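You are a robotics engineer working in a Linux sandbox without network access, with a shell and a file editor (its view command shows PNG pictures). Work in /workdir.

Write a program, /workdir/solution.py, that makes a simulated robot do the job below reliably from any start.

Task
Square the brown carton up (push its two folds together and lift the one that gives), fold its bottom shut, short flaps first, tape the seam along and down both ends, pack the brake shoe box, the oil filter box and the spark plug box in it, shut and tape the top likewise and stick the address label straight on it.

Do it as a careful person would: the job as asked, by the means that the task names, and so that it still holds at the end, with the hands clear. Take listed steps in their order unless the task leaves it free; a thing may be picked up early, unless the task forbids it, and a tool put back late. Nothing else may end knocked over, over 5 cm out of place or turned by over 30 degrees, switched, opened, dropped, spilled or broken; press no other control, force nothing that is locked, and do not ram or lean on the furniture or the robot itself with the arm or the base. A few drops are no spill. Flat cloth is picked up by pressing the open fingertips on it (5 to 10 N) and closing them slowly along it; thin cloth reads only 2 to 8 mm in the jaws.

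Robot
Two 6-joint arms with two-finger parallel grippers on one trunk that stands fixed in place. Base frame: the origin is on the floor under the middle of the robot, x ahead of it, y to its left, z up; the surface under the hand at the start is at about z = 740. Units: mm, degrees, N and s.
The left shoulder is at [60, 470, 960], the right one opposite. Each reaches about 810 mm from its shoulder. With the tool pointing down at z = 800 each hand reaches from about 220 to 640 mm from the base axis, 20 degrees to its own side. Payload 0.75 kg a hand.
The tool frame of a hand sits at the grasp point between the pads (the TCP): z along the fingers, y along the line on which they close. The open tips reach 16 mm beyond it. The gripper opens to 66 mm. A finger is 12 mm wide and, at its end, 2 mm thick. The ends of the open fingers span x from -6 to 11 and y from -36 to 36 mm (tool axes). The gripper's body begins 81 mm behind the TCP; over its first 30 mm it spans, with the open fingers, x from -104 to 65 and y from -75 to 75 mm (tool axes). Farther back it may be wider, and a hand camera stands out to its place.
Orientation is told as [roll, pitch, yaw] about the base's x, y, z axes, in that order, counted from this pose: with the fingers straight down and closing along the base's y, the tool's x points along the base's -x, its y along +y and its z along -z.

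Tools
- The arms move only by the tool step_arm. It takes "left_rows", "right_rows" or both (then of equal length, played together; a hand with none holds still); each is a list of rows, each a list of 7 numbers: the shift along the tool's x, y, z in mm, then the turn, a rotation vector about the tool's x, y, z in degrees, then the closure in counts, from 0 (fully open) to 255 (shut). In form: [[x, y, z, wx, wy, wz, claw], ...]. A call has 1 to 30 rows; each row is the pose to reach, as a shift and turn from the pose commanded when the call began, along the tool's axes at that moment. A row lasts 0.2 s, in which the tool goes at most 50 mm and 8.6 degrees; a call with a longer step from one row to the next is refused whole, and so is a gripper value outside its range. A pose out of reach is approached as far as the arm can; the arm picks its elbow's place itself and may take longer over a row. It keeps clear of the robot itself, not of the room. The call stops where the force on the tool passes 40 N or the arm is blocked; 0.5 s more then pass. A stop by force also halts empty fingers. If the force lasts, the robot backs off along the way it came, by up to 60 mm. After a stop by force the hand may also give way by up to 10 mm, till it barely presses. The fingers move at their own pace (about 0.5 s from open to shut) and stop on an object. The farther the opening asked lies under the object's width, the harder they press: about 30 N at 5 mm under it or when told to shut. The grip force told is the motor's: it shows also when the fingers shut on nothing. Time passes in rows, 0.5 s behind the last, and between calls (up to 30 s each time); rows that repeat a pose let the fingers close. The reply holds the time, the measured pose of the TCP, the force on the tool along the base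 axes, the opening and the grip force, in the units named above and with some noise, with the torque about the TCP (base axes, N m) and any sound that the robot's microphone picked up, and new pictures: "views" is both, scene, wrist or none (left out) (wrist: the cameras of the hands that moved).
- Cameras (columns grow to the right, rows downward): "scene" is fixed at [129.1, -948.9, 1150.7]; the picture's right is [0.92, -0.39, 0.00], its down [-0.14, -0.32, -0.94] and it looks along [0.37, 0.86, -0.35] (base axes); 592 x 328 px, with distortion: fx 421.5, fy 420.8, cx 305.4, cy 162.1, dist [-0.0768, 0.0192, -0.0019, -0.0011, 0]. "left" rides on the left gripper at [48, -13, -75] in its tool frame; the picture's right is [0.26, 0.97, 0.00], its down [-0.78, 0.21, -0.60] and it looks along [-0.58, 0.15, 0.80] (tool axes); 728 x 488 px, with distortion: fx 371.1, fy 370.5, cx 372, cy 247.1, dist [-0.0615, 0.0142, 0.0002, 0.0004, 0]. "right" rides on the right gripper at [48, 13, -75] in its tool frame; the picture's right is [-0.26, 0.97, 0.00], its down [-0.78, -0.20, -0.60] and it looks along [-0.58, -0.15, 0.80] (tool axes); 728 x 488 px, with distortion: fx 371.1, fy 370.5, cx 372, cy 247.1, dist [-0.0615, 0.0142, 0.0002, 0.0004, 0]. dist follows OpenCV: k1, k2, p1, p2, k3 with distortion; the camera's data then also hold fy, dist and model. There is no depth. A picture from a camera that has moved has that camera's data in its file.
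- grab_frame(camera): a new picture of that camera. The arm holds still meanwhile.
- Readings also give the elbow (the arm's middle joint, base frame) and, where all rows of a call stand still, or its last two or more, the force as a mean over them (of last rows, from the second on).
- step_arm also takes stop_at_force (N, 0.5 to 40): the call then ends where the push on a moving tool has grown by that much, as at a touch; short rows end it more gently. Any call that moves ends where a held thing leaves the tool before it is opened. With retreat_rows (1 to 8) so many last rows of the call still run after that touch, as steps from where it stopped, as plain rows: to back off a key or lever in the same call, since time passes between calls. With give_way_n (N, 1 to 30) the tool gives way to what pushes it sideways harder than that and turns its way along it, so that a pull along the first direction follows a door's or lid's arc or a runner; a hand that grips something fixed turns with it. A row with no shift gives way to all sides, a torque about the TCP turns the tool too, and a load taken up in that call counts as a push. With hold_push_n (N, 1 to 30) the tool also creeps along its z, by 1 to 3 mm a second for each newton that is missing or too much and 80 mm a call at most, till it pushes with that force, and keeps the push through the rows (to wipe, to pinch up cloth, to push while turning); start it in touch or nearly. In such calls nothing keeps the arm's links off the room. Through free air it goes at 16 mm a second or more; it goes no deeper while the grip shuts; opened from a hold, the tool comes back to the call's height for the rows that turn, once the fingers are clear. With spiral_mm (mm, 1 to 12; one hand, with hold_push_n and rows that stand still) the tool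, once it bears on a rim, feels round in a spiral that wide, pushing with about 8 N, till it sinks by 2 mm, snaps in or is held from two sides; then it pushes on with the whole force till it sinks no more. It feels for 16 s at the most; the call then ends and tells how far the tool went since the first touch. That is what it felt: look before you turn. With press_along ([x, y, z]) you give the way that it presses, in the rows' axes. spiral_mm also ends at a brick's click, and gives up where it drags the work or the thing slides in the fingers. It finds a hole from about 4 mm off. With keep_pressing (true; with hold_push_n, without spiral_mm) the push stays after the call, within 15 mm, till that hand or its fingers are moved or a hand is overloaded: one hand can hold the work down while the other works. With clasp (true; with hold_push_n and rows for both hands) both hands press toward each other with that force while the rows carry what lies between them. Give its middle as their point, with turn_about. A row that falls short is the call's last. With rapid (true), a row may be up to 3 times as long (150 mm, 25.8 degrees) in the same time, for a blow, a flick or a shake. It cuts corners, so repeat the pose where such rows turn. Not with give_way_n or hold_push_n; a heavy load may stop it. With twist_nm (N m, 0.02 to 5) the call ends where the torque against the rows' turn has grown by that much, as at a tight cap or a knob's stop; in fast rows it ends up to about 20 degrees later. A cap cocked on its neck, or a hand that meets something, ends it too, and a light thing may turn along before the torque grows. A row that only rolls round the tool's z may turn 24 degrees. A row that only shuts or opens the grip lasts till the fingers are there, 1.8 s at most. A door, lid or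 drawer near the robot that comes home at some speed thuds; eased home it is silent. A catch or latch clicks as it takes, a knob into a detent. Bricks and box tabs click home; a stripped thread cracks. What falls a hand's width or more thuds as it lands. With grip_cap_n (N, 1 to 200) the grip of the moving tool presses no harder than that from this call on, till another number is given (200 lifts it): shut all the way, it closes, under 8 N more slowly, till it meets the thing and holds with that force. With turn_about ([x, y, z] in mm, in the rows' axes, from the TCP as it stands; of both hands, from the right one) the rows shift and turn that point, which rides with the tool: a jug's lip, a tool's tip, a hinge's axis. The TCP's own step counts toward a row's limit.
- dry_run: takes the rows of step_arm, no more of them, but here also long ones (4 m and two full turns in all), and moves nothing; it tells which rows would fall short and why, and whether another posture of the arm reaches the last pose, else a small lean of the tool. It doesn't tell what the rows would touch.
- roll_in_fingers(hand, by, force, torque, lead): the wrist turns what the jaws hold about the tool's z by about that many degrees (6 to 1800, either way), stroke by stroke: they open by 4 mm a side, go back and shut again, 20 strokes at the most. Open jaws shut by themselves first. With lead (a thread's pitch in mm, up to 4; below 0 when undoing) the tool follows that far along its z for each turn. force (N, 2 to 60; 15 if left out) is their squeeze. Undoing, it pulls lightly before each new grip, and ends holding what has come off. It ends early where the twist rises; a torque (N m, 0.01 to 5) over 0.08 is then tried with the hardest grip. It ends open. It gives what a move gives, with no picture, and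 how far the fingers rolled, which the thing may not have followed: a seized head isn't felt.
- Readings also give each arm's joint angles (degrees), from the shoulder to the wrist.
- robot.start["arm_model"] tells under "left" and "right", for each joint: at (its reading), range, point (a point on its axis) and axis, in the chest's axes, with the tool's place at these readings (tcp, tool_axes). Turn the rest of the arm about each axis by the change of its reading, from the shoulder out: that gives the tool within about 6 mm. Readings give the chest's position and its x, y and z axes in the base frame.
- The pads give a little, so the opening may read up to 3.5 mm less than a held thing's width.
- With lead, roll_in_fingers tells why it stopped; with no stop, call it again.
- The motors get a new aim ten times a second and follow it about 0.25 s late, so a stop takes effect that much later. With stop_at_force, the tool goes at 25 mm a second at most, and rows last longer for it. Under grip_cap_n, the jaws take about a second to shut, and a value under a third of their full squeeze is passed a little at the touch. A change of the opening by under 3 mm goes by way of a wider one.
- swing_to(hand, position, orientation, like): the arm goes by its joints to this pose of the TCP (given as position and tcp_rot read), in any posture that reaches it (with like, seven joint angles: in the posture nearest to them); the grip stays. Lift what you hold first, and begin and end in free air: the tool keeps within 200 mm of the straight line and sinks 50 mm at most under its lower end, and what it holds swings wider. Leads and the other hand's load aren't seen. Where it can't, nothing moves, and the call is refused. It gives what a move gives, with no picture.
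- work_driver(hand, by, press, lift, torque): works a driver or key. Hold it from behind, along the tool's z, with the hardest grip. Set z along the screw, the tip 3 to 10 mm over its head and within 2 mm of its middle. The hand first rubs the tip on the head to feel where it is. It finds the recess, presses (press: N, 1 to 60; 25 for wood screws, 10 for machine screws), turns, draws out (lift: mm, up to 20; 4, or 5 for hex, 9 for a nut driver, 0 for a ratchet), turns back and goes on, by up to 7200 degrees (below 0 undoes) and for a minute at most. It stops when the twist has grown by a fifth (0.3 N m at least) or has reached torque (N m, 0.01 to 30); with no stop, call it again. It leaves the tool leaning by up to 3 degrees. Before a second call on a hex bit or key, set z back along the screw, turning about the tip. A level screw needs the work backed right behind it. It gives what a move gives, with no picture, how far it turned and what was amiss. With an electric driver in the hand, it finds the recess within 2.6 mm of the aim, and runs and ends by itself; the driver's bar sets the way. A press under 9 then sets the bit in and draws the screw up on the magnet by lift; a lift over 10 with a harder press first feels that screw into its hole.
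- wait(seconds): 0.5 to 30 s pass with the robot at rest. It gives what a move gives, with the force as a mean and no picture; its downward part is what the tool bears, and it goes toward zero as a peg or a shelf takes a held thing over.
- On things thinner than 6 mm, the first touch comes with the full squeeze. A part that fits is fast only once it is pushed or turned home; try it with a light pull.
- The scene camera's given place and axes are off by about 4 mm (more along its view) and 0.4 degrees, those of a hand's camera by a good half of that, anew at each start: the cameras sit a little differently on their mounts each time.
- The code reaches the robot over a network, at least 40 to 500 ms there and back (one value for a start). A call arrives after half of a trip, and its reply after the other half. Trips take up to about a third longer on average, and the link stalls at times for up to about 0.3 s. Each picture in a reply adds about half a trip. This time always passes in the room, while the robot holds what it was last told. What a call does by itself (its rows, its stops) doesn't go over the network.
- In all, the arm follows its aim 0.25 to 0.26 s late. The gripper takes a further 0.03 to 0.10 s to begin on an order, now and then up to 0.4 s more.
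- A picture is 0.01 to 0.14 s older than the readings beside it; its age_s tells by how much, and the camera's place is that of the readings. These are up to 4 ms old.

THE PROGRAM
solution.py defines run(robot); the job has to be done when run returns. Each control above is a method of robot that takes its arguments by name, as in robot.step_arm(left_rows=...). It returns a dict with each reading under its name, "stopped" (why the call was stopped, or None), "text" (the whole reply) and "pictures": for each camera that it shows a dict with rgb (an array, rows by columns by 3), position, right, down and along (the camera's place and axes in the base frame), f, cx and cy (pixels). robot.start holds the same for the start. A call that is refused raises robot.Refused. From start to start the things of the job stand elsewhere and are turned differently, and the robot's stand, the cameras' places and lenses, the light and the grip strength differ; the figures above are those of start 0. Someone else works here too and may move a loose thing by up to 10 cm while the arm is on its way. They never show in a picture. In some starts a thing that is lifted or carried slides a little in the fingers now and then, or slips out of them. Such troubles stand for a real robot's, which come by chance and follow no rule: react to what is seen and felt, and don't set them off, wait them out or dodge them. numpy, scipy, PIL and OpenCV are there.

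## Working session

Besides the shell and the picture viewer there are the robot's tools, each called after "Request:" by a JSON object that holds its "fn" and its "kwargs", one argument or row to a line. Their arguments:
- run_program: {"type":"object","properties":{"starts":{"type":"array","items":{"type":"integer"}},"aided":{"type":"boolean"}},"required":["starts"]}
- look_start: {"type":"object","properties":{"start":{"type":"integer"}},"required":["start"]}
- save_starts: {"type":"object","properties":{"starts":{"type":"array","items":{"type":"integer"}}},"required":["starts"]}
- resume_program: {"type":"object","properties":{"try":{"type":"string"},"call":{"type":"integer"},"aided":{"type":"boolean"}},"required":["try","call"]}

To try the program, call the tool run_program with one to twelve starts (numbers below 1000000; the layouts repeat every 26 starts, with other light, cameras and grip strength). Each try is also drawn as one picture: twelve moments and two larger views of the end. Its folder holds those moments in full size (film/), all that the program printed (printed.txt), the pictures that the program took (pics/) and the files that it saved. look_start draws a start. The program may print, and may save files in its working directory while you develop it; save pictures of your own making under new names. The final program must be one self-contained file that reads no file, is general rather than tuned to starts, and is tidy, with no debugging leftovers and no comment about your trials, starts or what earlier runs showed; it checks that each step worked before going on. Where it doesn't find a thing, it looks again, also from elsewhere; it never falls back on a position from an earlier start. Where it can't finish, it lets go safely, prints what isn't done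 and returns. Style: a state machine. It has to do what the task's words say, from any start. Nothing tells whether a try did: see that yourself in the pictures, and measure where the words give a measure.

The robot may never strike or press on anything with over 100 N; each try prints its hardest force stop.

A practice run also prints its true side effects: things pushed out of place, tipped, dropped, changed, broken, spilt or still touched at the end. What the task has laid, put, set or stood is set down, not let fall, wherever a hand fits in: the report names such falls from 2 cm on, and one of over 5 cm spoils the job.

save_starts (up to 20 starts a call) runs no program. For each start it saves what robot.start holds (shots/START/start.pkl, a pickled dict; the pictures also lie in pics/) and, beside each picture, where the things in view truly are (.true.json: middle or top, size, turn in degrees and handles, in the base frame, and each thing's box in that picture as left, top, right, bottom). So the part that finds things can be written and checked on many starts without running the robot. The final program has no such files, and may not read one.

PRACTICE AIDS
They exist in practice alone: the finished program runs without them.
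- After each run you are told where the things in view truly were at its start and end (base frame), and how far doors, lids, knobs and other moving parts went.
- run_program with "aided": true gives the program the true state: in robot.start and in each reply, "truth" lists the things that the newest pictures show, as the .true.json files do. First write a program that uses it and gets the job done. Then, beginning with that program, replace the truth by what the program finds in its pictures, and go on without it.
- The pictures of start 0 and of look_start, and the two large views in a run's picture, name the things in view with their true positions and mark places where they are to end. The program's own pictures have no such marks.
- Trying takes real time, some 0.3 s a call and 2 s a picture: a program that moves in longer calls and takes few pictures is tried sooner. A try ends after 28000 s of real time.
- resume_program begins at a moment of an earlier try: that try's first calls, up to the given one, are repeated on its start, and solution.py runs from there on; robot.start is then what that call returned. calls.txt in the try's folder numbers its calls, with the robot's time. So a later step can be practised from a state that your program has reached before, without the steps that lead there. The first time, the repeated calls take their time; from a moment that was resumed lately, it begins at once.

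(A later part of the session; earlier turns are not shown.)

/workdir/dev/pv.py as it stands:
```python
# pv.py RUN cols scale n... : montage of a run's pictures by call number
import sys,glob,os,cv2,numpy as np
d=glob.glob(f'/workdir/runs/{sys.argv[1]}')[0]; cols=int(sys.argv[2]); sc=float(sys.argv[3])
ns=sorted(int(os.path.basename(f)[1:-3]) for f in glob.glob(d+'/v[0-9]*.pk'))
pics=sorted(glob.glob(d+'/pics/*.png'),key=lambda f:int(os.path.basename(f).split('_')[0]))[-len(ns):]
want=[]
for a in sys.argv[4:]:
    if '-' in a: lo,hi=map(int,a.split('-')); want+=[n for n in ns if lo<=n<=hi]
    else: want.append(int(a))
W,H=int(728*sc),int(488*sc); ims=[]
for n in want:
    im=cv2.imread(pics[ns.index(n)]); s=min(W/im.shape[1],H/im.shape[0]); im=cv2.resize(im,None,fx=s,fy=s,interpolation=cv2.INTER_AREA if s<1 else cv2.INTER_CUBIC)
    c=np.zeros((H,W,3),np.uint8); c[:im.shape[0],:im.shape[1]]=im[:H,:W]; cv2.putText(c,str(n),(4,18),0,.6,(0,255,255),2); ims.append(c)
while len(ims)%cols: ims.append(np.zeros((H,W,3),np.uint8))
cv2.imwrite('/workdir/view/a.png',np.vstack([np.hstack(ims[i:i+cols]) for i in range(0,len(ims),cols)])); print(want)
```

```bash
cd /workdir; cat /tmp/dry_all.txt | cut -c1-420; for s in 11 10 0 5; do echo "-- $s"; grep -E '==|TROUBLE|STOP' runs/060_start$s/out.txt | awk '{printf "%s | ", $0}' | sed 's/cpu[0-9]* == //g' | cut -c1-1500; echo; done
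```

```text
1  (bl)(sr)(sl) square[drag 430,-310,-109][drag 430,-310,-109][drag 430,-310,-109][drag 430,-310,-109]<34s>
   FAIL Trouble('the arms find no way to do it') square:405>approach:92>begin:55>need:13 | calls 71 pics 16 sim 176 cpu 40
3  (sl) square stand[to 400,-90,-107] F turn[slide 400,-90,73] flip[to 370,-110,90]<60s> spread[slide 380,-10,70]<29s> pack(bl)<34,5,90> pack(ol)<-28,15,180> pack(sl)<24,0,90> pack F turn[slide 400,-110,-107]<64s> label finish OK | calls 314 pics 93 sim 1080 cpu 264
8  (bl)(sl) square[drag 390,-70,-87] stand[to 400,-90,-107] F turn[slide 400,-90,73]<26s> flip[to 400,30,80] spread pack(bl)<-34,-5,90> pack(ol)<28,0,0> pack(sl)<-24,-15,90> pack fold_sh[slide 400,-110,73]<39s> fold_lo<25s> tape turn[slide 400,-90,-107]<39s> label finish OK | calls 336 pics 97 sim 1148 cpu 242
15  (bl)
   FAIL Trouble('there is no way to bring the spark plug box to its place')om:396>move_box:236>need:13 | calls 15 pics 0 sim 38 cpu 1
18  (ol)
   FAIL Trouble('there is no way to bring the spark plug box to its place')om:396>move_box:236>need:13 | calls 15 pics 0 sim 33 cpu 1
19  (sl) square[drag 330,-130,-93] stand[to 400,-90,-107] F
   FAIL Trouble('there is no way for the tape gun') tape:556>lay_gun:307>carry_gun:299>need:13 | calls 84 pics 25 sim 278 cpu 28
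14  (bl)(ol) square stand[to 380,-90,-107] F turn[slide 380,-110,73] flip[to 360,-10,80] spread pack(bl)<34,5,90> pack(ol)<-28,15,0> pack(sl)<24,15,90> pack fold_sh[slide 360,-110,73] fold_lo tape turn[slide 380,-90,-101] label finish OK | calls 326 pics 93 sim 1113 cpu 103
24  (bl)(ol)(sl) square stand[to 380,-110,-107] F
   FAIL Trouble('there is no way for the tape gun') tape:556>lay_gun:307>carry_gun:299>need:13 | calls 95 pics 21 sim 294 cpu 29
23  (ol)(sl) square[drag 350,-290,-87]<38s> stand[to 380,-150,-107] F turn[slide 380,-150,73] flip[to 360,30,80] spread pack(bl)<-34,-5,90> pack(ol)<28,-15,0> pack(sl)<-24,0,90> pack fold_sh[slide 380,-150,73]
   FAIL Trouble('the arms find no way to do it') fold_short:480>arrange:162>slide_to:72>slide_to:175>approach:92>begin:55>need:13 | calls 204 pics 54 sim 685 cpu 106
25  (bl)(sl) square[drag 350,-190,-93] stand[to 380,-90,-107] F turn[slide 400,-110,73] flip[to 320,-10,80] spread pack(bl)<34,5,90> pack(ol)<-28,15,90> pack(sl)<24,15,90> pack F turn[slide 380,-110,-107] label finish OK | calls 331 pics 93 sim 1139 cpu 109
20  (bl)(ol) square[drag 390,-170,-93] stand[to 400,-90,-107] F turn[slide 400,-90,73] flip[to 380,10,80] spread pack(bl)<-34,-5,90> pack(ol)<28,10,180> pack(sl)<-24,-0,90> pack fold_sh[slide 400,-110,73] fold_lo tape turn[slide 400,-90,-107] label finish OK | calls 335 pics 97 sim 1145 cpu 116
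22  (ol)(sl) square[drag 430,-150,-93] stand[to 440,-70,-107] F turn[slide 440,-70,73] flip[to 420,30,80] spread pack(bl)<34,5,90> pack(ol)<-28,15,180> pack
   FAIL Trouble('there is no way to bring the spark plug box to its place') pack:612>move_box:236>need:13 | calls 193 pics 54 sim 653 cpu 67
21  (bl)(ol)(sl) square[drag 370,-170,-87] stand[to 380,-130,-107] F turn[slide 380,-110,79] flip[to 380,10,80] spread pack(bl)<-34,-5,90> pack(ol)<28,10,180> pack(sl)<-24,-0,90> pack fold_sh[slide 380,-150,73] fold_lo tape turn[slide 380,-130,-101] label[slide 380,-210,-100]
   FAIL Trouble('the arms find no way to do it') label:658>begin:55>need:13 | calls 348 pics 98 sim 1180 cpu 116
0  (bl)(ol)(sl) square[drag 350,-210,-75][drag 350,-210,-87] stand[to 340,-150,-107] F
   FAIL Trouble('there is no way for the tape gun') tape:556>lay_gun:307>carry_gun:299>need:13 | calls 113 pics 29 sim 343 cpu 41
2  (sl) square[drag 350,-190,-87] stand[to 346,-115,-87] F turn[slide 400,-110,73] flip[to 330,-170,90]<30s> spread[slide 300,-30,80] pack(bl)<34,5,90> pack
   FAIL Trouble('there is no way to bring the oil filter box to its place') pack:612>move_box:236>need:13 | calls 183 pics 58 sim 632 cpu 103
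5  (bl)(sl) square[drag 350,-190,-93] stand[to 380,-90,-107] F turn[slide 400,-90,79] flip[to 320,-10,80] spread pack(bl)<34,5,90> pack(ol)<-28,15,90> pack(sl)<24,-0,90> pack F turn[slide 380,-110,-107] label finish OK | calls 328 pics 93 sim 1119 cpu 114
6  (bl)(sl) square[drag 430,-170,-87] stand[to 440,-70,-107] F turn[slide 440,-70,73] flip[to 420,30,80] spread pack(bl)<34,-5,90> pack(ol)<-28,15,0> pack(sl)<24,0,90> pack fold_sh[slide 420,-110,73] fold_lo tape turn[slide 440,-110,-107] label finish OK | calls 333 pics 97 sim 1141 cpu 105
9  (sl) square[drag 430,-190,-87] stand[to 440,-70,-107] F turn[slide 440,-70,73] flip[to 420,30,80] spread pack(bl)<34,-5,90> pack(ol)<-26,5,90> pack
   FAIL Trouble('there is no way to bring the spark plug box to its place') pack:612>move_box:236>need:13 | calls 182 pics 54 sim 624 cpu 53
7  (bl)(sl) square[drag 350,-110,-93] stand[to 400,-90,-107] F turn[slide 400,-90,73] flip[to 330,-110,90]<34s> spread[slide 380,10,80] pack(bl)<-34,-5,90> pack(ol)<28,10,180> pack(sl)<-24,0,90> pack fold_sh[slide 400,-110,73] fold_lo tape turn[slide 400,-90,-107] label finish OK | calls 346 pics 101 sim 1203 cpu 142
10  (bl) square[drag 350,-170,-99] stand[to 380,-110,-107] F turn[slide 380,-110,73] flip[to 320,10,80] spread pack(bl)<-34,-5,90> pack(ol)<28,-15,180> pack(sl)<-24,0,90> pack F turn[slide 380,-130,-107] label finish OK | calls 317 pics 93 sim 1105 cpu 100
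11  (bl)(sl) square[drag 390,-110,-93] stand[to 400,-90,-107] F turn[slide 400,-90,73] flip[to 380,10,80] spread pack(bl)<-34,-5,90> pack(ol)<28,10,0> pack(sl)<-24,-15,90> pack fold_sh[slide 400,-110,73] fold_lo tape turn[slide 400,-90,-107] label finish OK | calls 339 pics 97 sim 1165 cpu 107
13  (bl)
   FAIL Trouble('there is no way to bring the spark plug box to its place')om:396>move_box:236>need:13 | calls 15 pics 0 sim 33 cpu 1
16  (ol)(sl) square[drag 350,-170,-87] stand[to 400,-90,-107] F turn[slide 400,-90,73] flip[to 360,-10,80] spread pack(bl)<34,5,90> pack(ol)<-28,15,0> pack(sl)<24,0,90> pack fold_sh[slide 380,-90,73] fold_lo tape turn[slide 380,-90,-107] label finish OK | calls 338 pics 97 sim 1156 cpu 101
12  (sl) square[drag 330,-170,-93] stand[to 334,-95,-93] F turn[slide 400,-90,73] flip[to 330,-110,90]<28s> spread[slide 360,-10,80] pack(bl)<34,5,90> pack(ol)<-28,15,0> pack(sl)<22,-10,90> pack fold_sh[slide 380,-90,73] fold_lo tape turn[slide 400,-90,-107] label finish OK | calls 333 pics 101 sim 1161 cpu 150
17  (bl)(sl) square[drag 350,-210,-87] stand[to 346,-135,-87] fold_sh[slide 360,-150,-107] fold_lo tape turn[slide 380,-150,73] flip[to 300,-10,80] spread pack(bl)<-34,-5,90> pack(ol)<28,-15,90> pack(sl)<-24,0,90> pack F turn[slide 360,-150,-107] label finish OK | calls 340 pics 97 sim 1182 cpu 110
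-- 11
#0 t0 survey | #31 t82 make_room | #50 t145 make_room | #68 t186 make_room | #68 t186 square |   #92 TROUBLE the carton has not opened square:2100 | #101 t264 square | #118 t316 stand | #131 t363 fold_short |   #136 STOP stopped in row 5 (left hand): the held thing left the tool; the commanded pose is now the measured one in <lambda>:2507>fold_short:2169>move:660>call2:2457 | #145 t396 fold_long | #155 t426 tape | #195 t535 check_tape | #200 t545 turn | #223 t627 turn | #223 t627 tape | #268 t743 check_tape | #273 t753 flip | #287 t829 spread | #297 t858 pack | #315 t903 pack | #330 t941 pack | #346 t984 pack | #346 t984 fold_short |   #362 STOP stopped in row 4 (right hand): the held thing left the tool; the commanded pose is now the measured one in <lambda>:2507>fold_short:2169>move:660>call2:2457 | #371 t1055 fold_long | #382 t1088 tape | #430 t1205 check_tape | #435 t1215 tape | #483 t1335 check_tape | #488 t1346 turn | #512 t1433 turn | #512 t1433 tape | #557 t1545 check_tape | #562 t1556 label | #592 t1668 finish | 

-- 10
#0 t0 survey | #31 t72 make_room | #49 t130 make_room | #49 t130 square | #79 t201 stand | #91 t241 fold_short |   #96 STOP stopped in row 5 (right hand): the held thing left the tool; the commanded pose is now the measured one in <lambda>:2507>fold_short:2169>move:660>call2:2457 | #105 t271 fold_long | #115 t298 tape | #159 t403 check_tape | #164 t411 tape | #213 t520 check_tape | #218 t529 tape | #265 t635 check_tape | #270 t644 turn | #294 t721 turn | #294 t721 tape | #341 t832 check_tape | 

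-- 0
#0 t0 survey | #31 t69 make_room | #50 t134 make_room | #66 t162 make_room | #82 t186 make_room | #82 t186 square | #124 t293 stand | #137 t338 fold_short |   #142 STOP stopped in row 5 (left hand): the held thing left the tool; the commanded pose is now the measured one in <lambda>:2507>fold_short:2169>move:660>call2:2457 | #151 t367 fold_long | #161 t394 tape |   #194 TROUBLE there is no way for the tape gun tape:2239>lay_gun:1990>carry_gun:1982>need:1696 | #203 t488 check_tape | #206 t493 tape | 

-- 5
#0 t0 survey | #31 t76 make_room | #46 t132 make_room | #63 t164 make_room | #63 t164 square | #94 t250 stand | #108 t300 fold_short |   #113 STOP stopped in row 5 (left hand): the held thing left the tool; the commanded pose is now the measured one in <lambda>:2507>fold_short:2169>move:660>call2:2457 | #122 t330 fold_long | #132 t358 tape | #176 t468 check_tape | #181 t477 turn | #205 t558 turn | #205 t558 tape | #250 t669 check_tape | #255 t677 flip | #268 t735 spread | #278 t767 pack | #292 t803 pack | #309 t846 pack | #324 t884 pack | #324 t884 fold_short |   #329 STOP stopped in row 4 (left hand): the held thing left the tool; the commanded pose is now the measured one in <lambda>:2507>fold_short:2169>move:660>call2:2457 | #338 t914 fold_long |   #343 TROUBLE the long flaps do not lie flat fold_long:2191>need:1696 | #347 t945 check_tape | #352 t954 fold_long | #362 t982 tape | #411 t1099 check_tape | #416 t1109 turn | #440 t1189 turn | #440 t1189 tape | #485 t1300 check_tape | #490 t1309 label | #522 t1406 finish | 
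```

View /workdir/runs/060_start11/film.png

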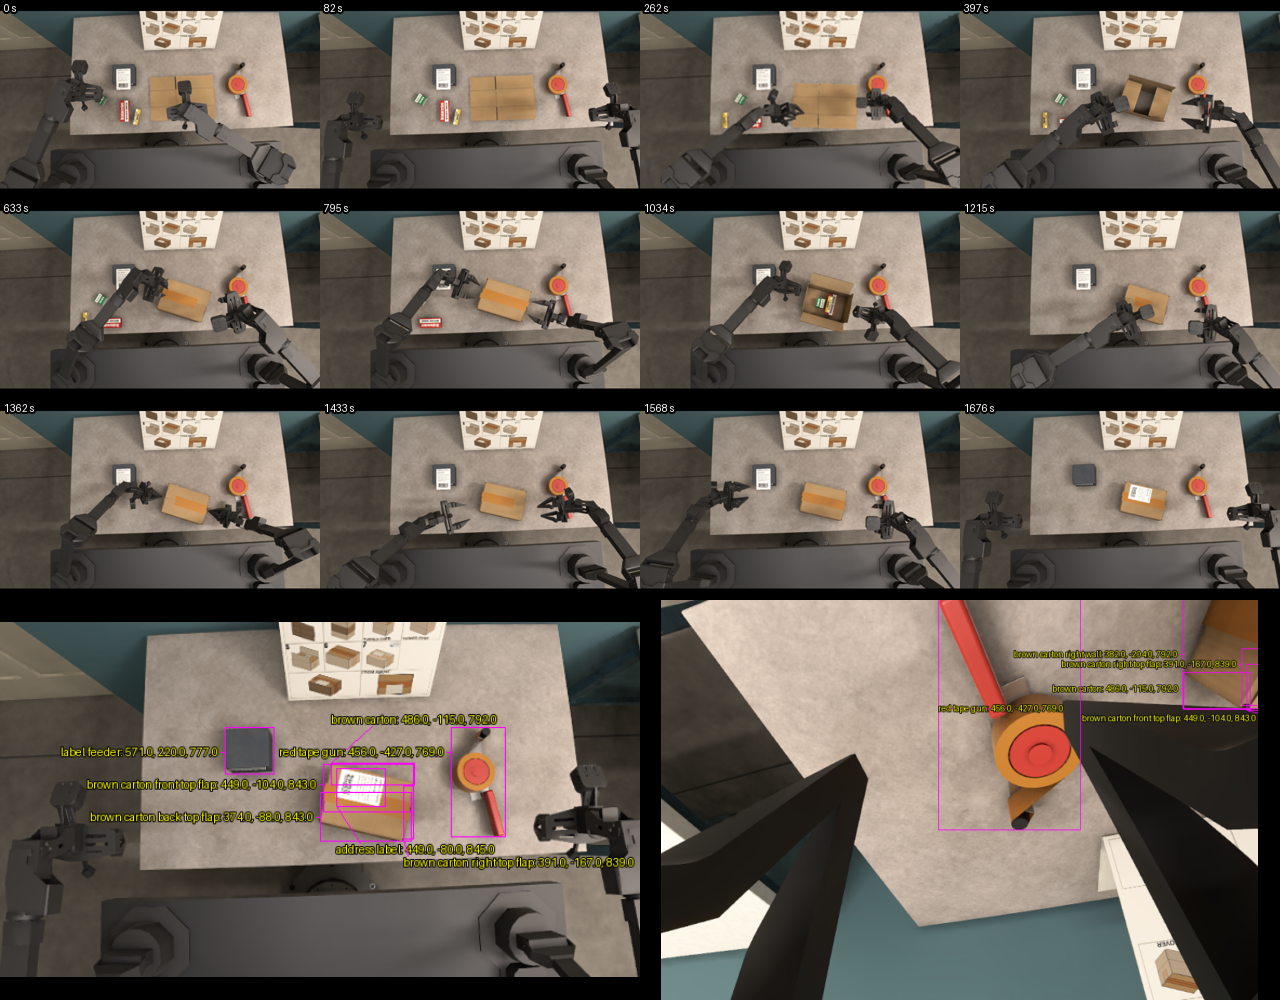

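```bash
cd /workdir/dev; grep -E 'hold \[|fit_carton|==' ../runs/060_start10/out.txt | sed -n '/== tape/,$p' | cut -c1-170; python3 pv.py 060_start10 4 0.55 160-164 214-218 266-270 342-346
```

```text
#115 t298 cpu60 == tape
  #123 hold [-97.7  -0.2  24.   89.7  -0.6] 0.46 n149 [-0.2 -6.4  2.9]
  #127 hold [-98.8  -0.2  23.7  90.7  -1.1] 0.43 n130 [ 2.7 -4.5  3.7]
  #129 hold [-101.6    1.4   20.3   90.4    1.5] 0.35 n128 [ 7.8 -4.3  0.5]
  #132 hold [-100.     2.1   18.2   92.3    3.5] 0.43 n122 [ 4.  -4.9 -1.4]
  #135 hold [-98.9   0.9  22.1  90.1  -2.1] 0.33 n113 [ 1.9 -6.9 -1.9]
  #142 hold [-99.9   1.1  24.3  91.1  -7.2] 0.37 n122 [-1.9 -4.2  0.3]
  #153 hold [-100.8    0.3   23.6   94.1   -2.9] 0.73 n172 [ 1.3 -6.   1.9]
#159 t403 cpu69 == check_tape
  #164 fit_carton r0.0 0.80 n490 moved [ 1.3 -3.1] -0 (396,-127,-110) back[ 2.7 -2.7  0.8] front[ 2.1 -3.6  0.8] fb 46/90 lb 90/90 bb 48/90 rb 90/90 shear 88/87
  #164 fit_carton r0.0 0.92 n531 moved [ 1.3 -3.3] -0 (396,-127,-110) back[ 2.6 -3.1  0.8] front[ 2.2 -3.5  0.8] fb 90/90 lb 90/90 bb 90/90 rb 90/90 shear 88/87
  #164 fit_carton r0.0 0.73 n466 moved [ 1.1 -3.3] -0 (396,-127,-110) back[ 2.4 -3.2  0.8] front[ 2.  -3.5  0.8] fb 17/90 lb 90/90 bb 23/90 rb 90/90 shear 88/87
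#164 t411 cpu70 == tape
  #177 hold [-96.1  -0.3  24.4  89.   -0.5] 0.50 n170 [-0.7 -6.6  3.1]
  #182 hold [-97.8   0.1  23.7  89.6  -1.3] 0.36 n121 [ 3.4 -3.7  1.6]
  #184 hold [-96.6   1.1  20.4  91.4   1.5] 0.43 n140 [ 2.7 -5.7  1.8]
  #186 hold [-94.5   1.4  20.   92.6   2.9] 0.45 n130 [ 0.4 -6.2  2. ]
  #189 hold [-92.2   0.2  23.5  91.7  -1.4] 0.39 n113 [-3.9 -8.   1.7]
  #196 hold [-92.8   1.3  24.7  90.9  -7.4] 0.34 n117 [-4.4 -7.8  2.2]
  #207 hold [-98.3   0.4  23.7  93.5  -3.3] 0.69 n169 [ 1.  -6.2  2. ]
#213 t520 cpu78 == check_tape
  #218 fit_carton r0.0 0.77 n430 moved [ 0.  -3.6] -0 (396,-130,-110) back[ 3.3 -3.7  0.8] front[ 3.6 -2.2  0.8] fb 40/90 lb 90/90 rb 90/90 bb 50/90
  #218 fit_carton r0.0 0.91 n451 moved [-0.  -3.4] -0 (396,-130,-110) back[ 3.1 -3.7  0.8] front[ 3.7 -1.7  0.8] fb 90/90 lb 90/90 rb 90/90 bb 90/90
  #218 fit_carton r0.0 0.71 n398 moved [-0.  -3.6] -0 (396,-130,-110) back[ 3.3 -3.5  0.8] front[ 3.6 -2.3  0.8] fb 17/90 lb 90/90 rb 90/90 bb 23/90
#218 t529 cpu80 == tape
  #231 hold [-96.3  -0.1  23.   90.9  -0.9] 0.50 n152 [-0.6 -6.6  3.8]
  #235 hold [-99.1   0.1  22.8  92.9  -1.8] 0.60 n151 [ 2.9 -3.3  2.9]
  #237 hold [-95.9   0.6  20.2  95.6   1.6] 0.63 n144 [ 0.8 -5.9  3.1]
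  #239 hold [-95.5   0.7  19.8  95.9   1.7] 0.60 n137 [ 0.4 -6.7  2.4]
  #242 hold [-97.5   0.3  21.8  94.6  -1.9] 0.51 n117 [-0.1 -5.6  0.5]
  #249 hold [-98.1   1.   22.9  93.3  -7.1] 0.42 n128 [ 0.6 -5.   0.7]
  #259 hold [-99.    0.1  22.4  96.6  -2. ] 0.78 n185 [ 2.2 -6.   2. ]
#265 t635 cpu88 == check_tape
  #270 fit_carton r0.0 0.76 n428 moved [-0.8 -2.7] -1 (396,-133,-111) back[ 2.7 -4.6  0.8] front[ 3.4 -2.2  0.8] fb 43/90 lb 90/90 rb 90/90 bb 49/90
  #270 fit_carton r0.0 0.91 n455 moved [-0.8 -2.5] -1 (396,-133,-111) back[ 2.7 -4.4  0.8] front[ 3.4 -2.   0.8] fb 90/90 lb 90/90 rb 90/90 bb 90/90
  #270 fit_carton r0.0 0.68 n358 moved [-1.  -2.6] -1 (395,-133,-111) back[ 2.6 -4.5  0.8] front[ 3.2 -2.2  0.8] fb 19/90 lb 90/90 rb 90/90 bb 21/90
#270 t644 cpu90 == turn
  #294 fit_carton r0.0 0.91 n478 moved [ 9.8 -0.9] -2 (410,-131,71) back[ 3.4 -3.   0.8] front[ 3.1 -2.8  0.8] lb 90/90 rb 90/90 shear 87/88 bb 90/90 fb 90/90
#294 t721 cpu99 == turn
#294 t721 cpu99 == tape
  #305 hold [-100.6   -0.5   23.8   89.9   -0.2] 0.58 n176 [ 1.2 -5.6 -0. ]
  #310 hold [-98.8   0.1  23.4  89.9  -1.3] 0.35 n122 [ 2.6 -4.1  1.3]
  #312 hold [-98.1   1.3  19.7  92.    2.1] 0.43 n131 [ 3.2 -5.   1.1]
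  #314 hold [-96.9   1.9  18.8  92.1   2.9] 0.43 n129 [ 2.4 -7.1  0.3]
  #317 hold [-95.5   0.6  22.5  90.7  -1.8] 0.36 n121 [-0.2 -7.5 -0.4]
  #324 hold [-98.9   1.1  24.4  90.9  -7.2] 0.34 n120 [-2.5 -4.4  0.9]
  #335 hold [-99.8   0.2  23.4  93.5  -2.3] 0.71 n172 [ 2.  -6.6  1.8]
#341 t832 cpu108 == check_tape
  #346 fit_carton r0.0 0.72 n388 moved [ 4.1 -0.6] -0 (414,-131,70) back[ 2.2 -4.3  0.8] front[ 3.5 -2.7  0.8] bb 47/90 rb 90/90 lb 90/90 fb 47/90 shear 88/88
  #346 fit_carton r0.0 0.87 n443 moved [ 4.1 -0.4] -0 (414,-131,71) back[ 2.2 -4.2  0.8] front[ 3.6 -2.5  0.8] bb 90/90 rb 90/90 lb 90/90 fb 90/90 shear 88/88
  #346 fit_carton r0.0 0.63 n341 moved [ 4.1 -0.5] 0 (414,-131,71) back[ 2.2 -4.3  0.8] front[ 3.6 -2.5  0.8] bb 10/90 rb 90/90 lb 90/90 fb 24/90 shear 88/88
[161, 163, 164, 215, 217, 218, 267, 269, 270, 343, 345, 346]
```

View /workdir/view/a.png

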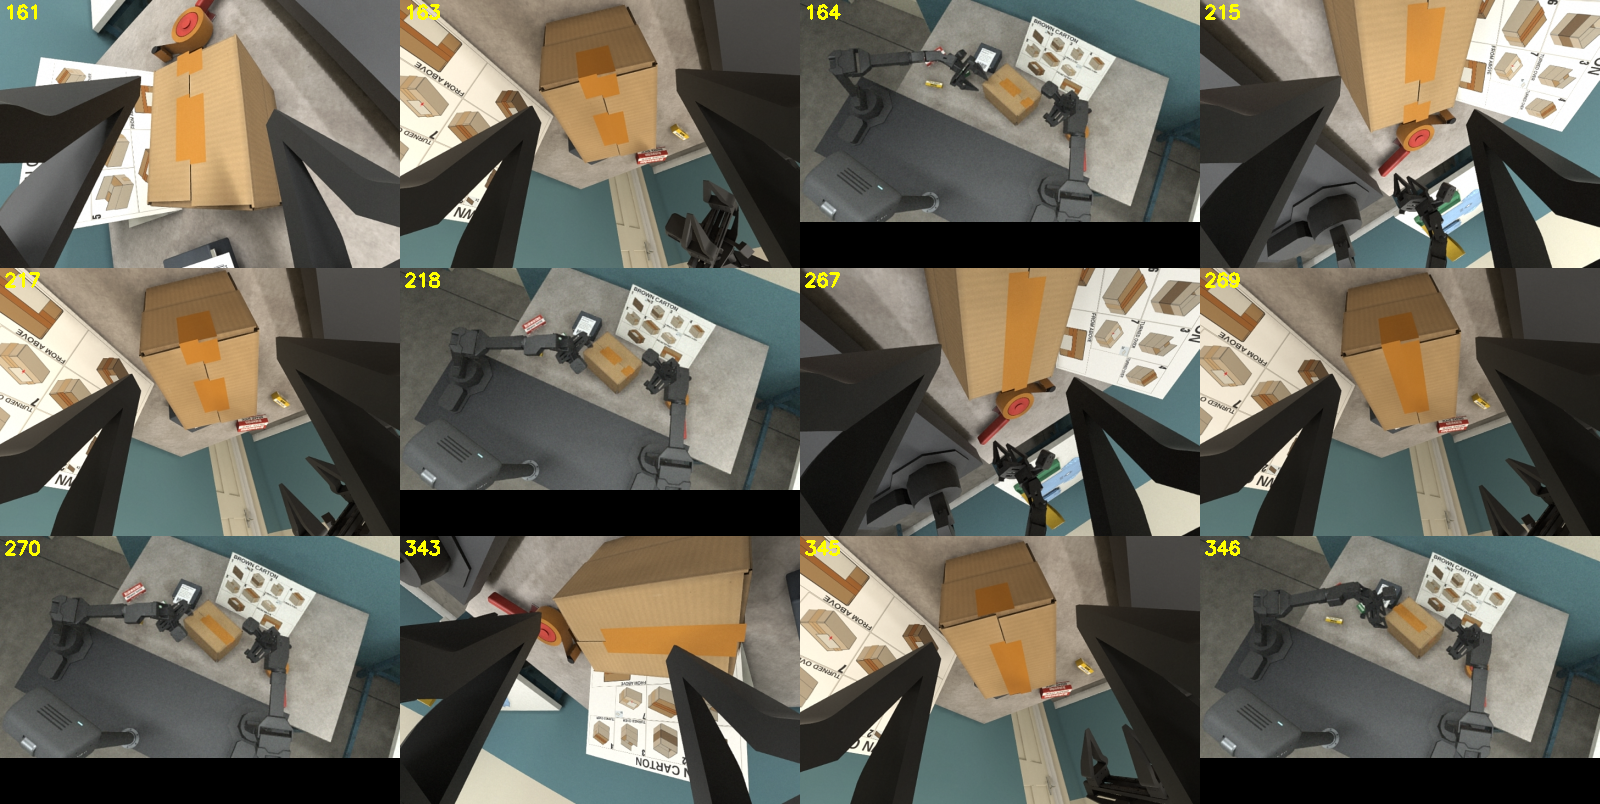

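```bash
cd /workdir; for s in 10 5 11; do echo "-- $s"; grep -E 'roll:' runs/060_start$s/det.txt | sed -E 's/<lambda>:[0-9]+>//; s/>roll:[0-9]+>move:[0-9]+>call2:[0-9]+//' | awk -F'|' '{print $1 "|" $2}' | grep -E 'tape:22(19|2[0-3])' | cut -c1-150 | head -20; done; grep -n "roll('land'" solution.py
```

```text
-- 10
128 t327 tape:2221 rows11 heard: rip  | r at[415. -83. 925.] lag[3.2 0.2 7.1] p[ 0.  0. -6.] F[-2. -0. -2.] w21.8
183 t449 tape:2221 rows11 heard: rip  | r at[ 389. -140.  924.] lag[-0.5  4.   6.7] p[ 0.  0. -6.] F[-1. -2. -2.] w21.8
236 t564 tape:2221 rows11 heard: rip  | r at[ 393. -146.  923.] lag[4.  1.7 7.4] p[ 0.  0. -6.] F[-1. -1. -2.] w21.8
311 t760 tape:2221 rows12 heard: rip  | r at[ 396. -161.  922.] lag[-0.3  3.2  4.9] p[ 0.  0. -6.] F[-0. -0. -2.] w21.8
-- 5
145 t389 tape:2221 rows12 heard: rip  | r at[408. -61. 924.] lag[3.7 0.5 3.6] p[ 0.  0. -6.] F[-3. -3. -0.] w21.9
221 t596 tape:2221 rows12 heard: rip  | r at[ 377. -145.  923.] lag[3.4 1.1 5.2] p[ 0.  0. -6.] F[-0. -1. -3.] w21.8
379 t1017 tape:2221 rows12 heard: rip  | r at[340.  32. 849.] lag[3.7 3.6 8.9] p[ 0.  0. -6.] F[-0. -2. -3.] w21.8
456 t1227 tape:2221 rows12 heard: rip  | r at[ 377. -160.  850.] lag[4.3 0.8 4. ] p[ 0.  0. -6.] F[-2. -1. -2.] w21.8
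-- 11
167 t457 tape:2221 rows12 heard: rip  | r at[429. -63. 926.] lag[1.4 2.  8.1] p[ 0.  0. -6.] F[-2. -1. -2.] w21.8
240 t669 tape:2221 rows12 heard: rip  | r at[ 403. -123.  923.] lag[ 4.3 -0.1  4.8] p[ 0.  0. -6.] F[-0. -2. -2.] w21.9
399 t1124 tape:2221 rows12 heard: rip  | r at[413. -62. 851.] lag[4.  0.  8.2] p[ 0.  0. -6.] F[-2. -2. -2.] w21.8
455 t1260 tape:2221 rows12 heard: rip  | r at[ 396. -119.  850.] lag[1.5 3.6 7.2] p[ 0.  0. -6.] F[ 0. -1. -4.] w21.8
529 t1473 tape:2221 rows12 heard: rip  | r at[ 405. -134.  847.] lag[3.9 0.9 4.2] p[ 0.  0. -6.] F[-1. -1. -3.] w21.8
2221:        roll('land', PLAY_ON_TOP, speed=4, turn=2)
```

```bash
cd /workdir; for s in 10 5 11; do echo "-- $s"; grep -E 'tape:222[1-4]>' runs/060_start$s/det.txt | sed -E 's/<lambda>:[0-9]+>//; s/>roll:[0-9]+>move:[0-9]+>call2:[0-9]+//; s/p\[ 0.  0. -6.\]//; s/ w2.*//' | cut -c1-110 ; done
```

```text
-- 10
128 t327 tape:2221 rows11 heard: rip  | r at[415. -83. 925.] lag[3.2 0.2 7.1]  F[-2. -0. -2.]
130 t332 tape:2224 rows16 heard: rip, rip  | r at[ 393. -134.  925.] lag[-1.4 -1.7 -3.2]  F[5. 2. 2.]
131 t336 tape:2224 rows15 heard: rip  | r at[ 367. -186.  923.] lag[-3.5 -2.6 -9. ]  F[4. 0. 0.]
133 t339 tape:2224 rows10 heard: snap, rip  | r at[ 354. -224.  929.] lag[-0.9 -2.1 -3.2]  F[ 0.  1. -2.]
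183 t449 tape:2221 rows11 heard: rip  | r at[ 389. -140.  924.] lag[-0.5  4.   6.7]  F[-1. -2. -2.]
185 t453 tape:2224 rows15 heard: rip  | r at[ 367. -185.  928.] lag[-5.1  1.9 -3.6]  F[ 5.  0. -0.]
187 t457 tape:2224 rows10   | r at[ 352. -223.  932.] lag[-3.7  2.3  0.4]  F[ 0.  2. -3.]
236 t564 tape:2221 rows11 heard: rip  | r at[ 393. -146.  923.] lag[4.  1.7 7.4]  F[-1. -1. -2.]
238 t569 tape:2224 rows14 heard: rip  | r at[ 370. -188.  933.] lag[-0.6  2.3  0.5]  F[ 4. -0.  1.]
240 t572 tape:2224 rows11 heard: rip, rip  | r at[ 355. -227.  932.] lag[ 0.5  0.5 -0.4]  F[-1.  3. -2.]
311 t760 tape:2221 rows12 heard: rip  | r at[ 396. -161.  922.] lag[-0.3  3.2  4.9]  F[-0. -0. -2.]
313 t763 tape:2224 rows10 heard: rip  | r at[ 379. -189.  928.] lag[-6.2  2.4 -3.8]  F[5. 0. 1.]
315 t767 tape:2224 rows10   | r at[ 366. -227.  931.] lag[-4.3  2.1 -1.4]  F[-2.  3. -3.]
-- 5
145 t389 tape:2221 rows12 heard: rip  | r at[408. -61. 924.] lag[3.7 0.5 3.6]  F[-3. -3. -0.]
147 t394 tape:2224 rows16 heard: rip, rip  | r at[ 384. -108.  932.] lag[-0.2  0.6 -0.4]  F[4. 2. 2.]
148 t398 tape:2224 rows15 heard: rip, rip  | r at[ 362. -164.  931.] lag[-0.7  0.2 -0.8]  F[5. 2. 3.]
150 t402 tape:2224 rows11 heard: rip  | r at[ 347. -203.  932.] lag[-0.5 -0.6 -0.4]  F[ 0.  0. -2.]
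221 t596 tape:2221 rows12 heard: rip  | r at[ 377. -145.  923.] lag[3.4 1.1 5.2]  F[-0. -1. -3.]
223 t600 tape:2224 rows11 heard: rip  | r at[ 362. -172.  933.] lag[-0.8  0.7  0.5]  F[6. 2. 3.]
225 t604 tape:2224 rows11 heard: rip  | r at[ 344. -208.  931.] lag[-2.6  2.7 -0.9]  F[2. 1. 0.]
379 t1017 tape:2221 rows12 heard: rip  | r at[340.  32. 849.] lag[3.7 3.6 8.9]  F[-0. -2. -3.]
381 t1022 tape:2224 rows16 heard: rip, rip  | r at[322. -16. 857.] lag[-1.1  1.4  2.7]  F[ 4.  5. -0.]
382 t1026 tape:2224 rows15 heard: rip  | r at[307. -73. 857.] lag[-1.1  0.6 -0.8]  F[ 4.  3. -0.]
384 t1030 tape:2224 rows11 heard: rip, rip  | r at[ 296. -112.  858.] lag[-0.4  0.9  0.1]  F[4. 4. 1.]
456 t1227 tape:2221 rows12 heard: rip  | r at[ 377. -160.  850.] lag[4.3 0.8 4. ]  F[-2. -1. -2.]
458 t1230 tape:2224 rows6 heard: rip  | r at[ 369. -173.  857.] lag[-0.1 -1.1 -0.9]  F[ 6.  1. -0.]
460 t1234 tape:2224 rows11 heard: rip  | r at[ 358. -211.  856.] lag[-0.3 -0.1 -2. ]  F[-4.  4. -0.]
-- 11
167 t457 tape:2221 rows12 heard: rip  | r at[429. -63. 926.] lag[1.4 2.  8.1]  F[-2. -1. -2.]
169 t462 tape:2224 rows16 heard: rip, rip  | r at[ 403. -112.  928.] lag[-2.3  0.5 -1.4]  F[6. 2. 2.]
170 t466 tape:2224 rows15 heard: rip  | r at[ 378. -164.  927.] lag[-3.7  0.4 -5.2]  F[6. 2. 1.]
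172 t470 tape:2224 rows11 heard: rip, rip  | r at[ 362. -200.  931.] lag[-2.   1.1 -0.9]  F[-0.  2. -2.]
240 t669 tape:2221 rows12 heard: rip  | r at[ 403. -123.  923.] lag[ 4.3 -0.1  4.8]  F[-0. -2. -2.]
242 t674 tape:2224 rows11 heard: rip, rip  | r at[ 387. -149.  932.] lag[-0.8  1.3 -0.4]  F[6. 1. 3.]
244 t678 tape:2224 rows11 heard: rip, rip  | r at[ 372. -189.  931.] lag[-1.1 -0.  -0.8]  F[0. 3. 2.]
399 t1124 tape:2221 rows12 heard: rip  | r at[413. -62. 851.] lag[4.  0.  8.2]  F[-2. -2. -2.]
401 t1129 tape:2224 rows16 heard: rip, rip  | r at[ 391. -112.  855.] lag[-1.2  0.2  1. ]  F[ 5.  2. -1.]
402 t1133 tape:2224 rows15 heard: rip  | r at[ 373. -167.  855.] lag[-3.8 -0.7 -3.1]  F[ 4.  1. -2.]
404 t1138 tape:2224 rows11   | r at[ 363. -206.  856.] lag[-1.9 -0.8 -1.6]  F[-4.  5. -2.]
455 t1260 tape:2221 rows12 heard: rip  | r at[ 396. -119.  850.] lag[1.5 3.6 7.2]  F[ 0. -1. -4.]
457 t1265 tape:2224 rows16 heard: rip, rip  | r at[ 376. -164.  858.] lag[-3.8  2.8  0.2]  F[ 6.  1. -0.]
459 t1269 tape:2224 rows11 heard: rip, rip  | r at[ 364. -203.  858.] lag[-3.   3.6  0.5]  F[-4.  4. -1.]
529 t1473 tape:2221 rows12 heard: rip  | r at[ 405. -134.  847.] lag[3.9 0.9 4.2]  F[-1. -1. -3.]
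531 t1476 tape:2224 rows9 heard: rip, rip  | r at[ 393. -155.  856.] lag[-1.9  2.  -1.6]  F[1. 2. 3.]
533 t1480 tape:2224 rows11 heard: rip  | r at[ 383. -196.  856.] lag[-2.   1.2 -1.7]  F[-5.  4. -1.]
```

```bash
cd /workdir/dev; python3 pv.py 060_start11 4 0.55 432-435 485-488 559-562 585-592
```

```text
[432, 434, 435, 485, 487, 488, 559, 561, 562, 589, 591, 592]
```

View /workdir/view/a.png

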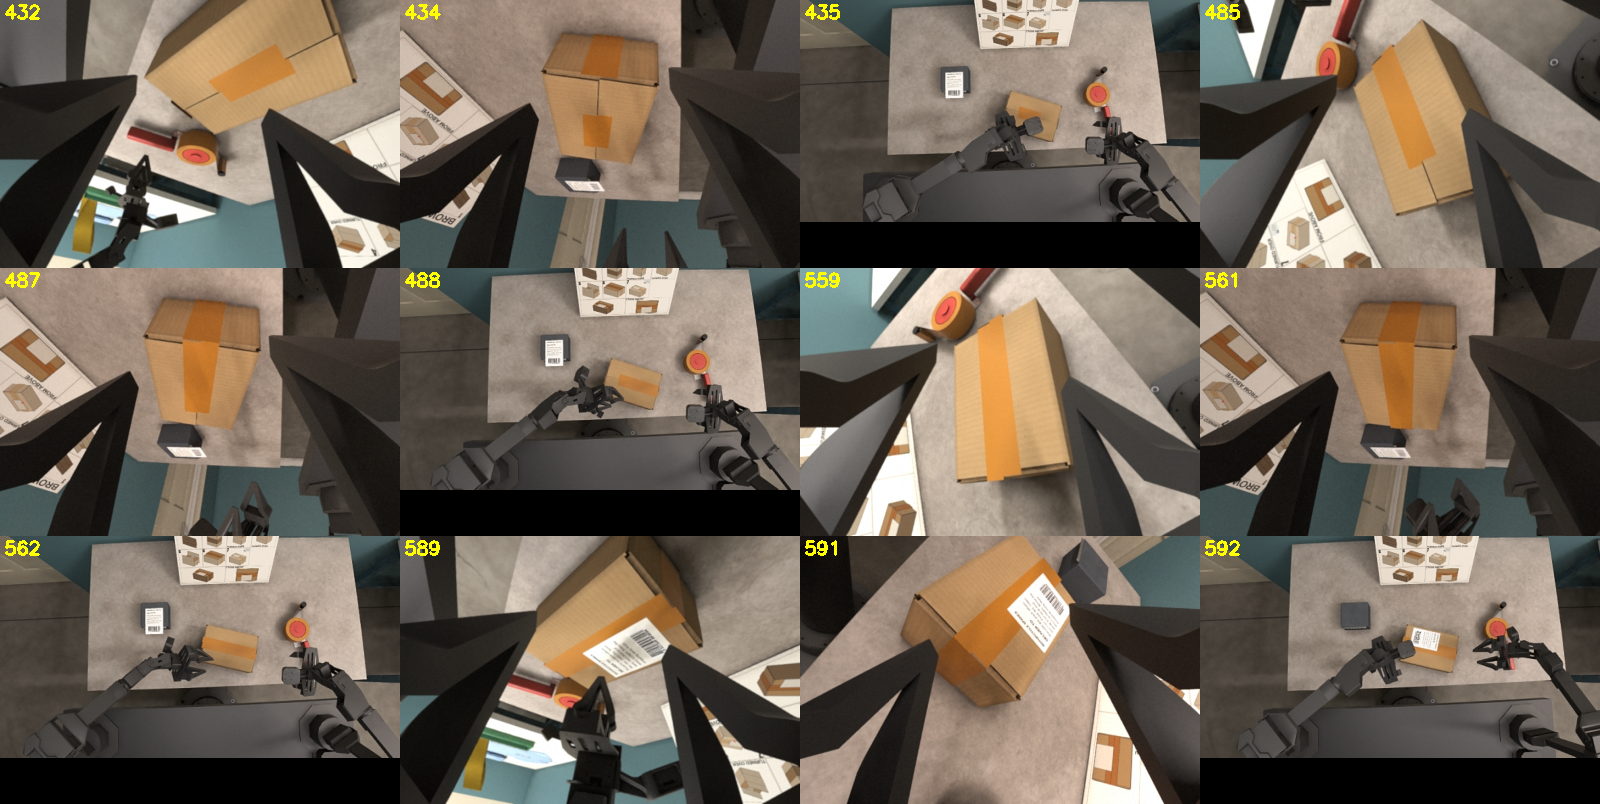

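```bash
cd /workdir/dev; cat t_dbg.py; cat ../fin/geo.py | sed -n 1,95p; python3 t_dbg.py tape 1 0 19 24 2>&1 | cut -c1-260
```

```text
# t_dbg.py state n: run from pickled state, show the last choose() calls before the failure
exec(open('/workdir/dev/dry2.py').read().split("if __name__")[0])
def load(n,st): return pickle.load(open(f'/tmp/dj/{n}_{st}.pkl','rb'))
HIST=[]; _choose=choose
def choose(arm,keys,start=None,beside=None):
    r=_choose(arm,keys,start,beside); HIST.append((arm,keys,beside,r)); del HIST[:-400]; return r
def explain(arm,keys,beside,r):
    out=[]
    for i,k in enumerate(keys):
        at=min(i,len(beside.poses)-1) if beside else 0
        q=ik_all(arm.shoulder,k.poses); room=np.minimum(np.minimum(q-arm.offset-Q_LO,Q_HI-q+arm.offset).min(1),q[:,2]-22)
        n=len(k.options(arm,hand_blocks(beside.poses[at],beside.widths[at]) if beside else ())[0])
        out.append(f'{(room>3.5).sum()}/{n}'+(f'{q[room.argmax()].round()}@{k.poses[room.argmax()][:3,3].round()}' if n==0 else ''))
    return arm.hand[0]+' '+(f'{r.cost:.0f} ' if r else 'None ')+' '.join(out)
def run_until_fail(n,st):
    J=load(n,st); st=getattr(J,st)
    try:
        while st: st=J.enter(st)
    except Exception as e: print(n,repr(e),{a[:5]:(*b.T[:2,3].round().tolist(),round(heading(b.T[:3,0]))) for a,b in J.things.items()},'carton',J.carton.T[:2,3],J.carton.yaw)
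    return J
if __name__=='__main__':
    for n in map(int,sys.argv[3:]):
        J=run_until_fail(n,sys.argv[1])
        for h in HIST[-int(sys.argv[2]):]: print('  ',explain(*h)[:300])


def block(T, xs, ys, zs):
    """A box given by its extents in the frame T: its centre's pose and half sizes."""
    lo, hi = np.array([xs, ys, zs], float).T
    return T @ pose((lo + hi) / 2), (hi - lo) / 2


HAND_PARTS = [((-38, 25), (-75, 75), (-104, -78)), ((25, 63), (-25, 25), (-97, -73)),
              ((-115, -38), (-25, 25), (-145, -98)), ((-35, 35), (-35, 35), (-230, -104))]
TIP = vec(3.5, 0, 15)
FINGER_ALONG, FINGER_THICK = [0, 15, 35, 55, 75, 93], [2, 7, 14, 24, 28, 28]


def balls(corners, T=np.eye(4)):
    """A box, given by two corners in the frame T, as balls (x, y, z, radius) that fill it and its corners."""
    lo, hi = corners
    r = (hi - lo).min() / 2
    axes = [np.linspace(a + r, b - r, 1 + math.ceil((b - a - 2 * r) / (1.5 * r))) for a, b in zip(lo, hi)]
    inside = [(*apply(T, p), r) for p in itertools.product(*axes)]
    return inside + [(*apply(T, p), 3) for p in itertools.product(*zip(lo + 3, hi - 3))]


@functools.lru_cache(200)
def hand_balls(width, skip):
    """The hand as balls, without the last `skip` mm of the fingertips."""
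    found = [ball for part in HAND_PARTS for ball in balls(np.array(part, float).T)]
    for along in (1, 7, 14, 22, 32, 44, 58, 75):
        if along > skip:
            r, s = np.interp(along, FINGER_ALONG, FINGER_THICK) / 2, along / 73
            found += [(x, side * (width / 2 + 0.087 * along + r), 15 - along, r) for side in (-1, 1)
                      for x in np.linspace(r - 1.5 - 26.5 * s, 8.5 + 21.5 * s - r, 2 if along < 20 else 3)]
    return np.array(found)


def hand_blocks(T, width):
    fingers = [((-14, 18), (-width / 2 - 14, width / 2 + 14), (-20, 15)),
               ((-28, 30), (-width / 2 - 28, width / 2 + 28), (-78, -20))]
    return [block(T, *part) for part in HAND_PARTS + fingers]


def link_blocks(shoulder, q):
    _, P, _ = chain(shoulder, q)
    return [block(pose(a, aim(b - a, cross(b - a, EZ + 0.01))), (-r, r), (-r, r), (-20, np.linalg.norm(b - a) + 20))
            for a, b, r in ((P[1], P[2], 42), (P[2], P[3], 36))]


def distances(points, blocks, within, floor=TABLE):
    """Distance of each point to the floor or the nearest box, as far as it is under `within`."""
    flat = points.reshape(-1, 3)
    lo, hi = flat.min(0) - within, flat.max(0) + within
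    least = np.minimum(flat[:, 2] - floor, within)
    for T, half in blocks:
        span = np.abs(T[:3, :3]) @ half
        if (T[:3, 3] + span > lo).all() and (T[:3, 3] - span < hi).all():
            d = np.abs((flat - T[:3, 3]) @ T[:3, :3]) - half
            out = np.maximum(d, 0)
            deep = np.minimum(np.maximum(np.maximum(d[:, 0], d[:, 1]), d[:, 2]), 0)
            least = np.minimum(least, np.sqrt(np.einsum('ij,ij->i', out, out)) + deep)
    return least.reshape(points.shape[:-1])


LONG, WIDE, TALL, FLAP = 220.0, 150.0, 101.0, 76.0
LONG_SIDES, SHORT_SIDES = ('front', 'back'), ('left', 'right')
SIDES = LONG_SIDES + SHORT_SIDES
BOTTOM, TOP = -1, 1
ROBOT_STAND = block(np.eye(4), (-400, 168), (-700, 700), (700, 850))


class Carton:
    """The carton. Its frame lies in its middle: x along the long walls, y toward the top, z from front to back."""

    def __init__(self, T, shear=2.0, flaps=None):
        self.T, self.shear, self.walls = T, shear, {}
        self.flaps = {(side, end): 0.0 for side in SIDES for end in (BOTTOM, TOP)}
        self.flaps.update(flaps or {})

    def but(self, T=None, shear=None, flaps=None):
        return Carton(self.T if T is None else T, self.shear if shear is None else shear, {**self.flaps, **(flaps or {})})

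    def wall(self, side):
        """Frame in the middle of a wall's card: y toward the top, z outward."""
        if side not in self.walls:
            u = ry(-self.shear) @ EX
            at, out = (-WIDE / 2 * u, -EZ) if side in LONG_SIDES else (LONG / 2 * EX, cross(EY, u))
            sign = 1 if side in ('front', 'right') else -1
            self.walls[side] = self.T @ pose(sign * (at + 2 * out), aim(sign * out, EY))
        return self.walls[side]

    def flap(self, side, end, angle=None):
        """Frame on a flap's crease: y toward its free edge, z outward."""
        angle = self.flaps[side, end] if angle is None else angle
        crease = 50.8 if side in LONG_SIDES else 46.8
        return self.wall(side) @ pose((0, end * crease, 0), rz(90 - 90 * end) @ rx(-angle))

0 Trouble('there is no way for the tape gun') {'label': (555.0, 13.0, -81), 'addre': (555.0, 13.0, -81), 'brake': (370.0, 270.0, 150), 'oil f': (530.0, 290.0, -90), 'spark': (290.0, 190.0, 150)} carton [ 340. -150.] -107.00000000000003
   r None 46/46 39/39 38/38 41/41 48/48 0/0[-13.  53.  11.   4. 121. -46.]@[ 576. -577. 1028.]
19 Trouble('there is no way for the tape gun') {'label': (520.0, 203.0, -84), 'brake': (407.0, 338.0, 92), 'oil f': (273.0, 346.0, 53), 'addre': (520.0, 203.0, -84), 'leafl': (710.0, -150.0, 0), 'spark': (290.0, 210.0, 30)} carton [400. -90.] -107.0
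   r None 60/60 50/50 45/42 47/43 50/50 0/0[  7.  46.  25.   7. 111.  -8.]@[ 585. -384. 1028.]
24 Trouble('there is no way for the tape gun') {'label': (568.0, 64.0, -82), 'addre': (568.0, 64.0, -82), 'leafl': (677.0, -210.0, 4), 'brake': (370.0, 310.0, 150), 'oil f': (270.0, 210.0, 0), 'spark': (490.0, 230.0, 60)} carton [ 380. -110.] -107.0
   r None 59/59 43/43 40/40 43/43 44/44 0/0[-11.  53.  11.   6. 120. -31.]@[ 589. -555. 1028.]
```

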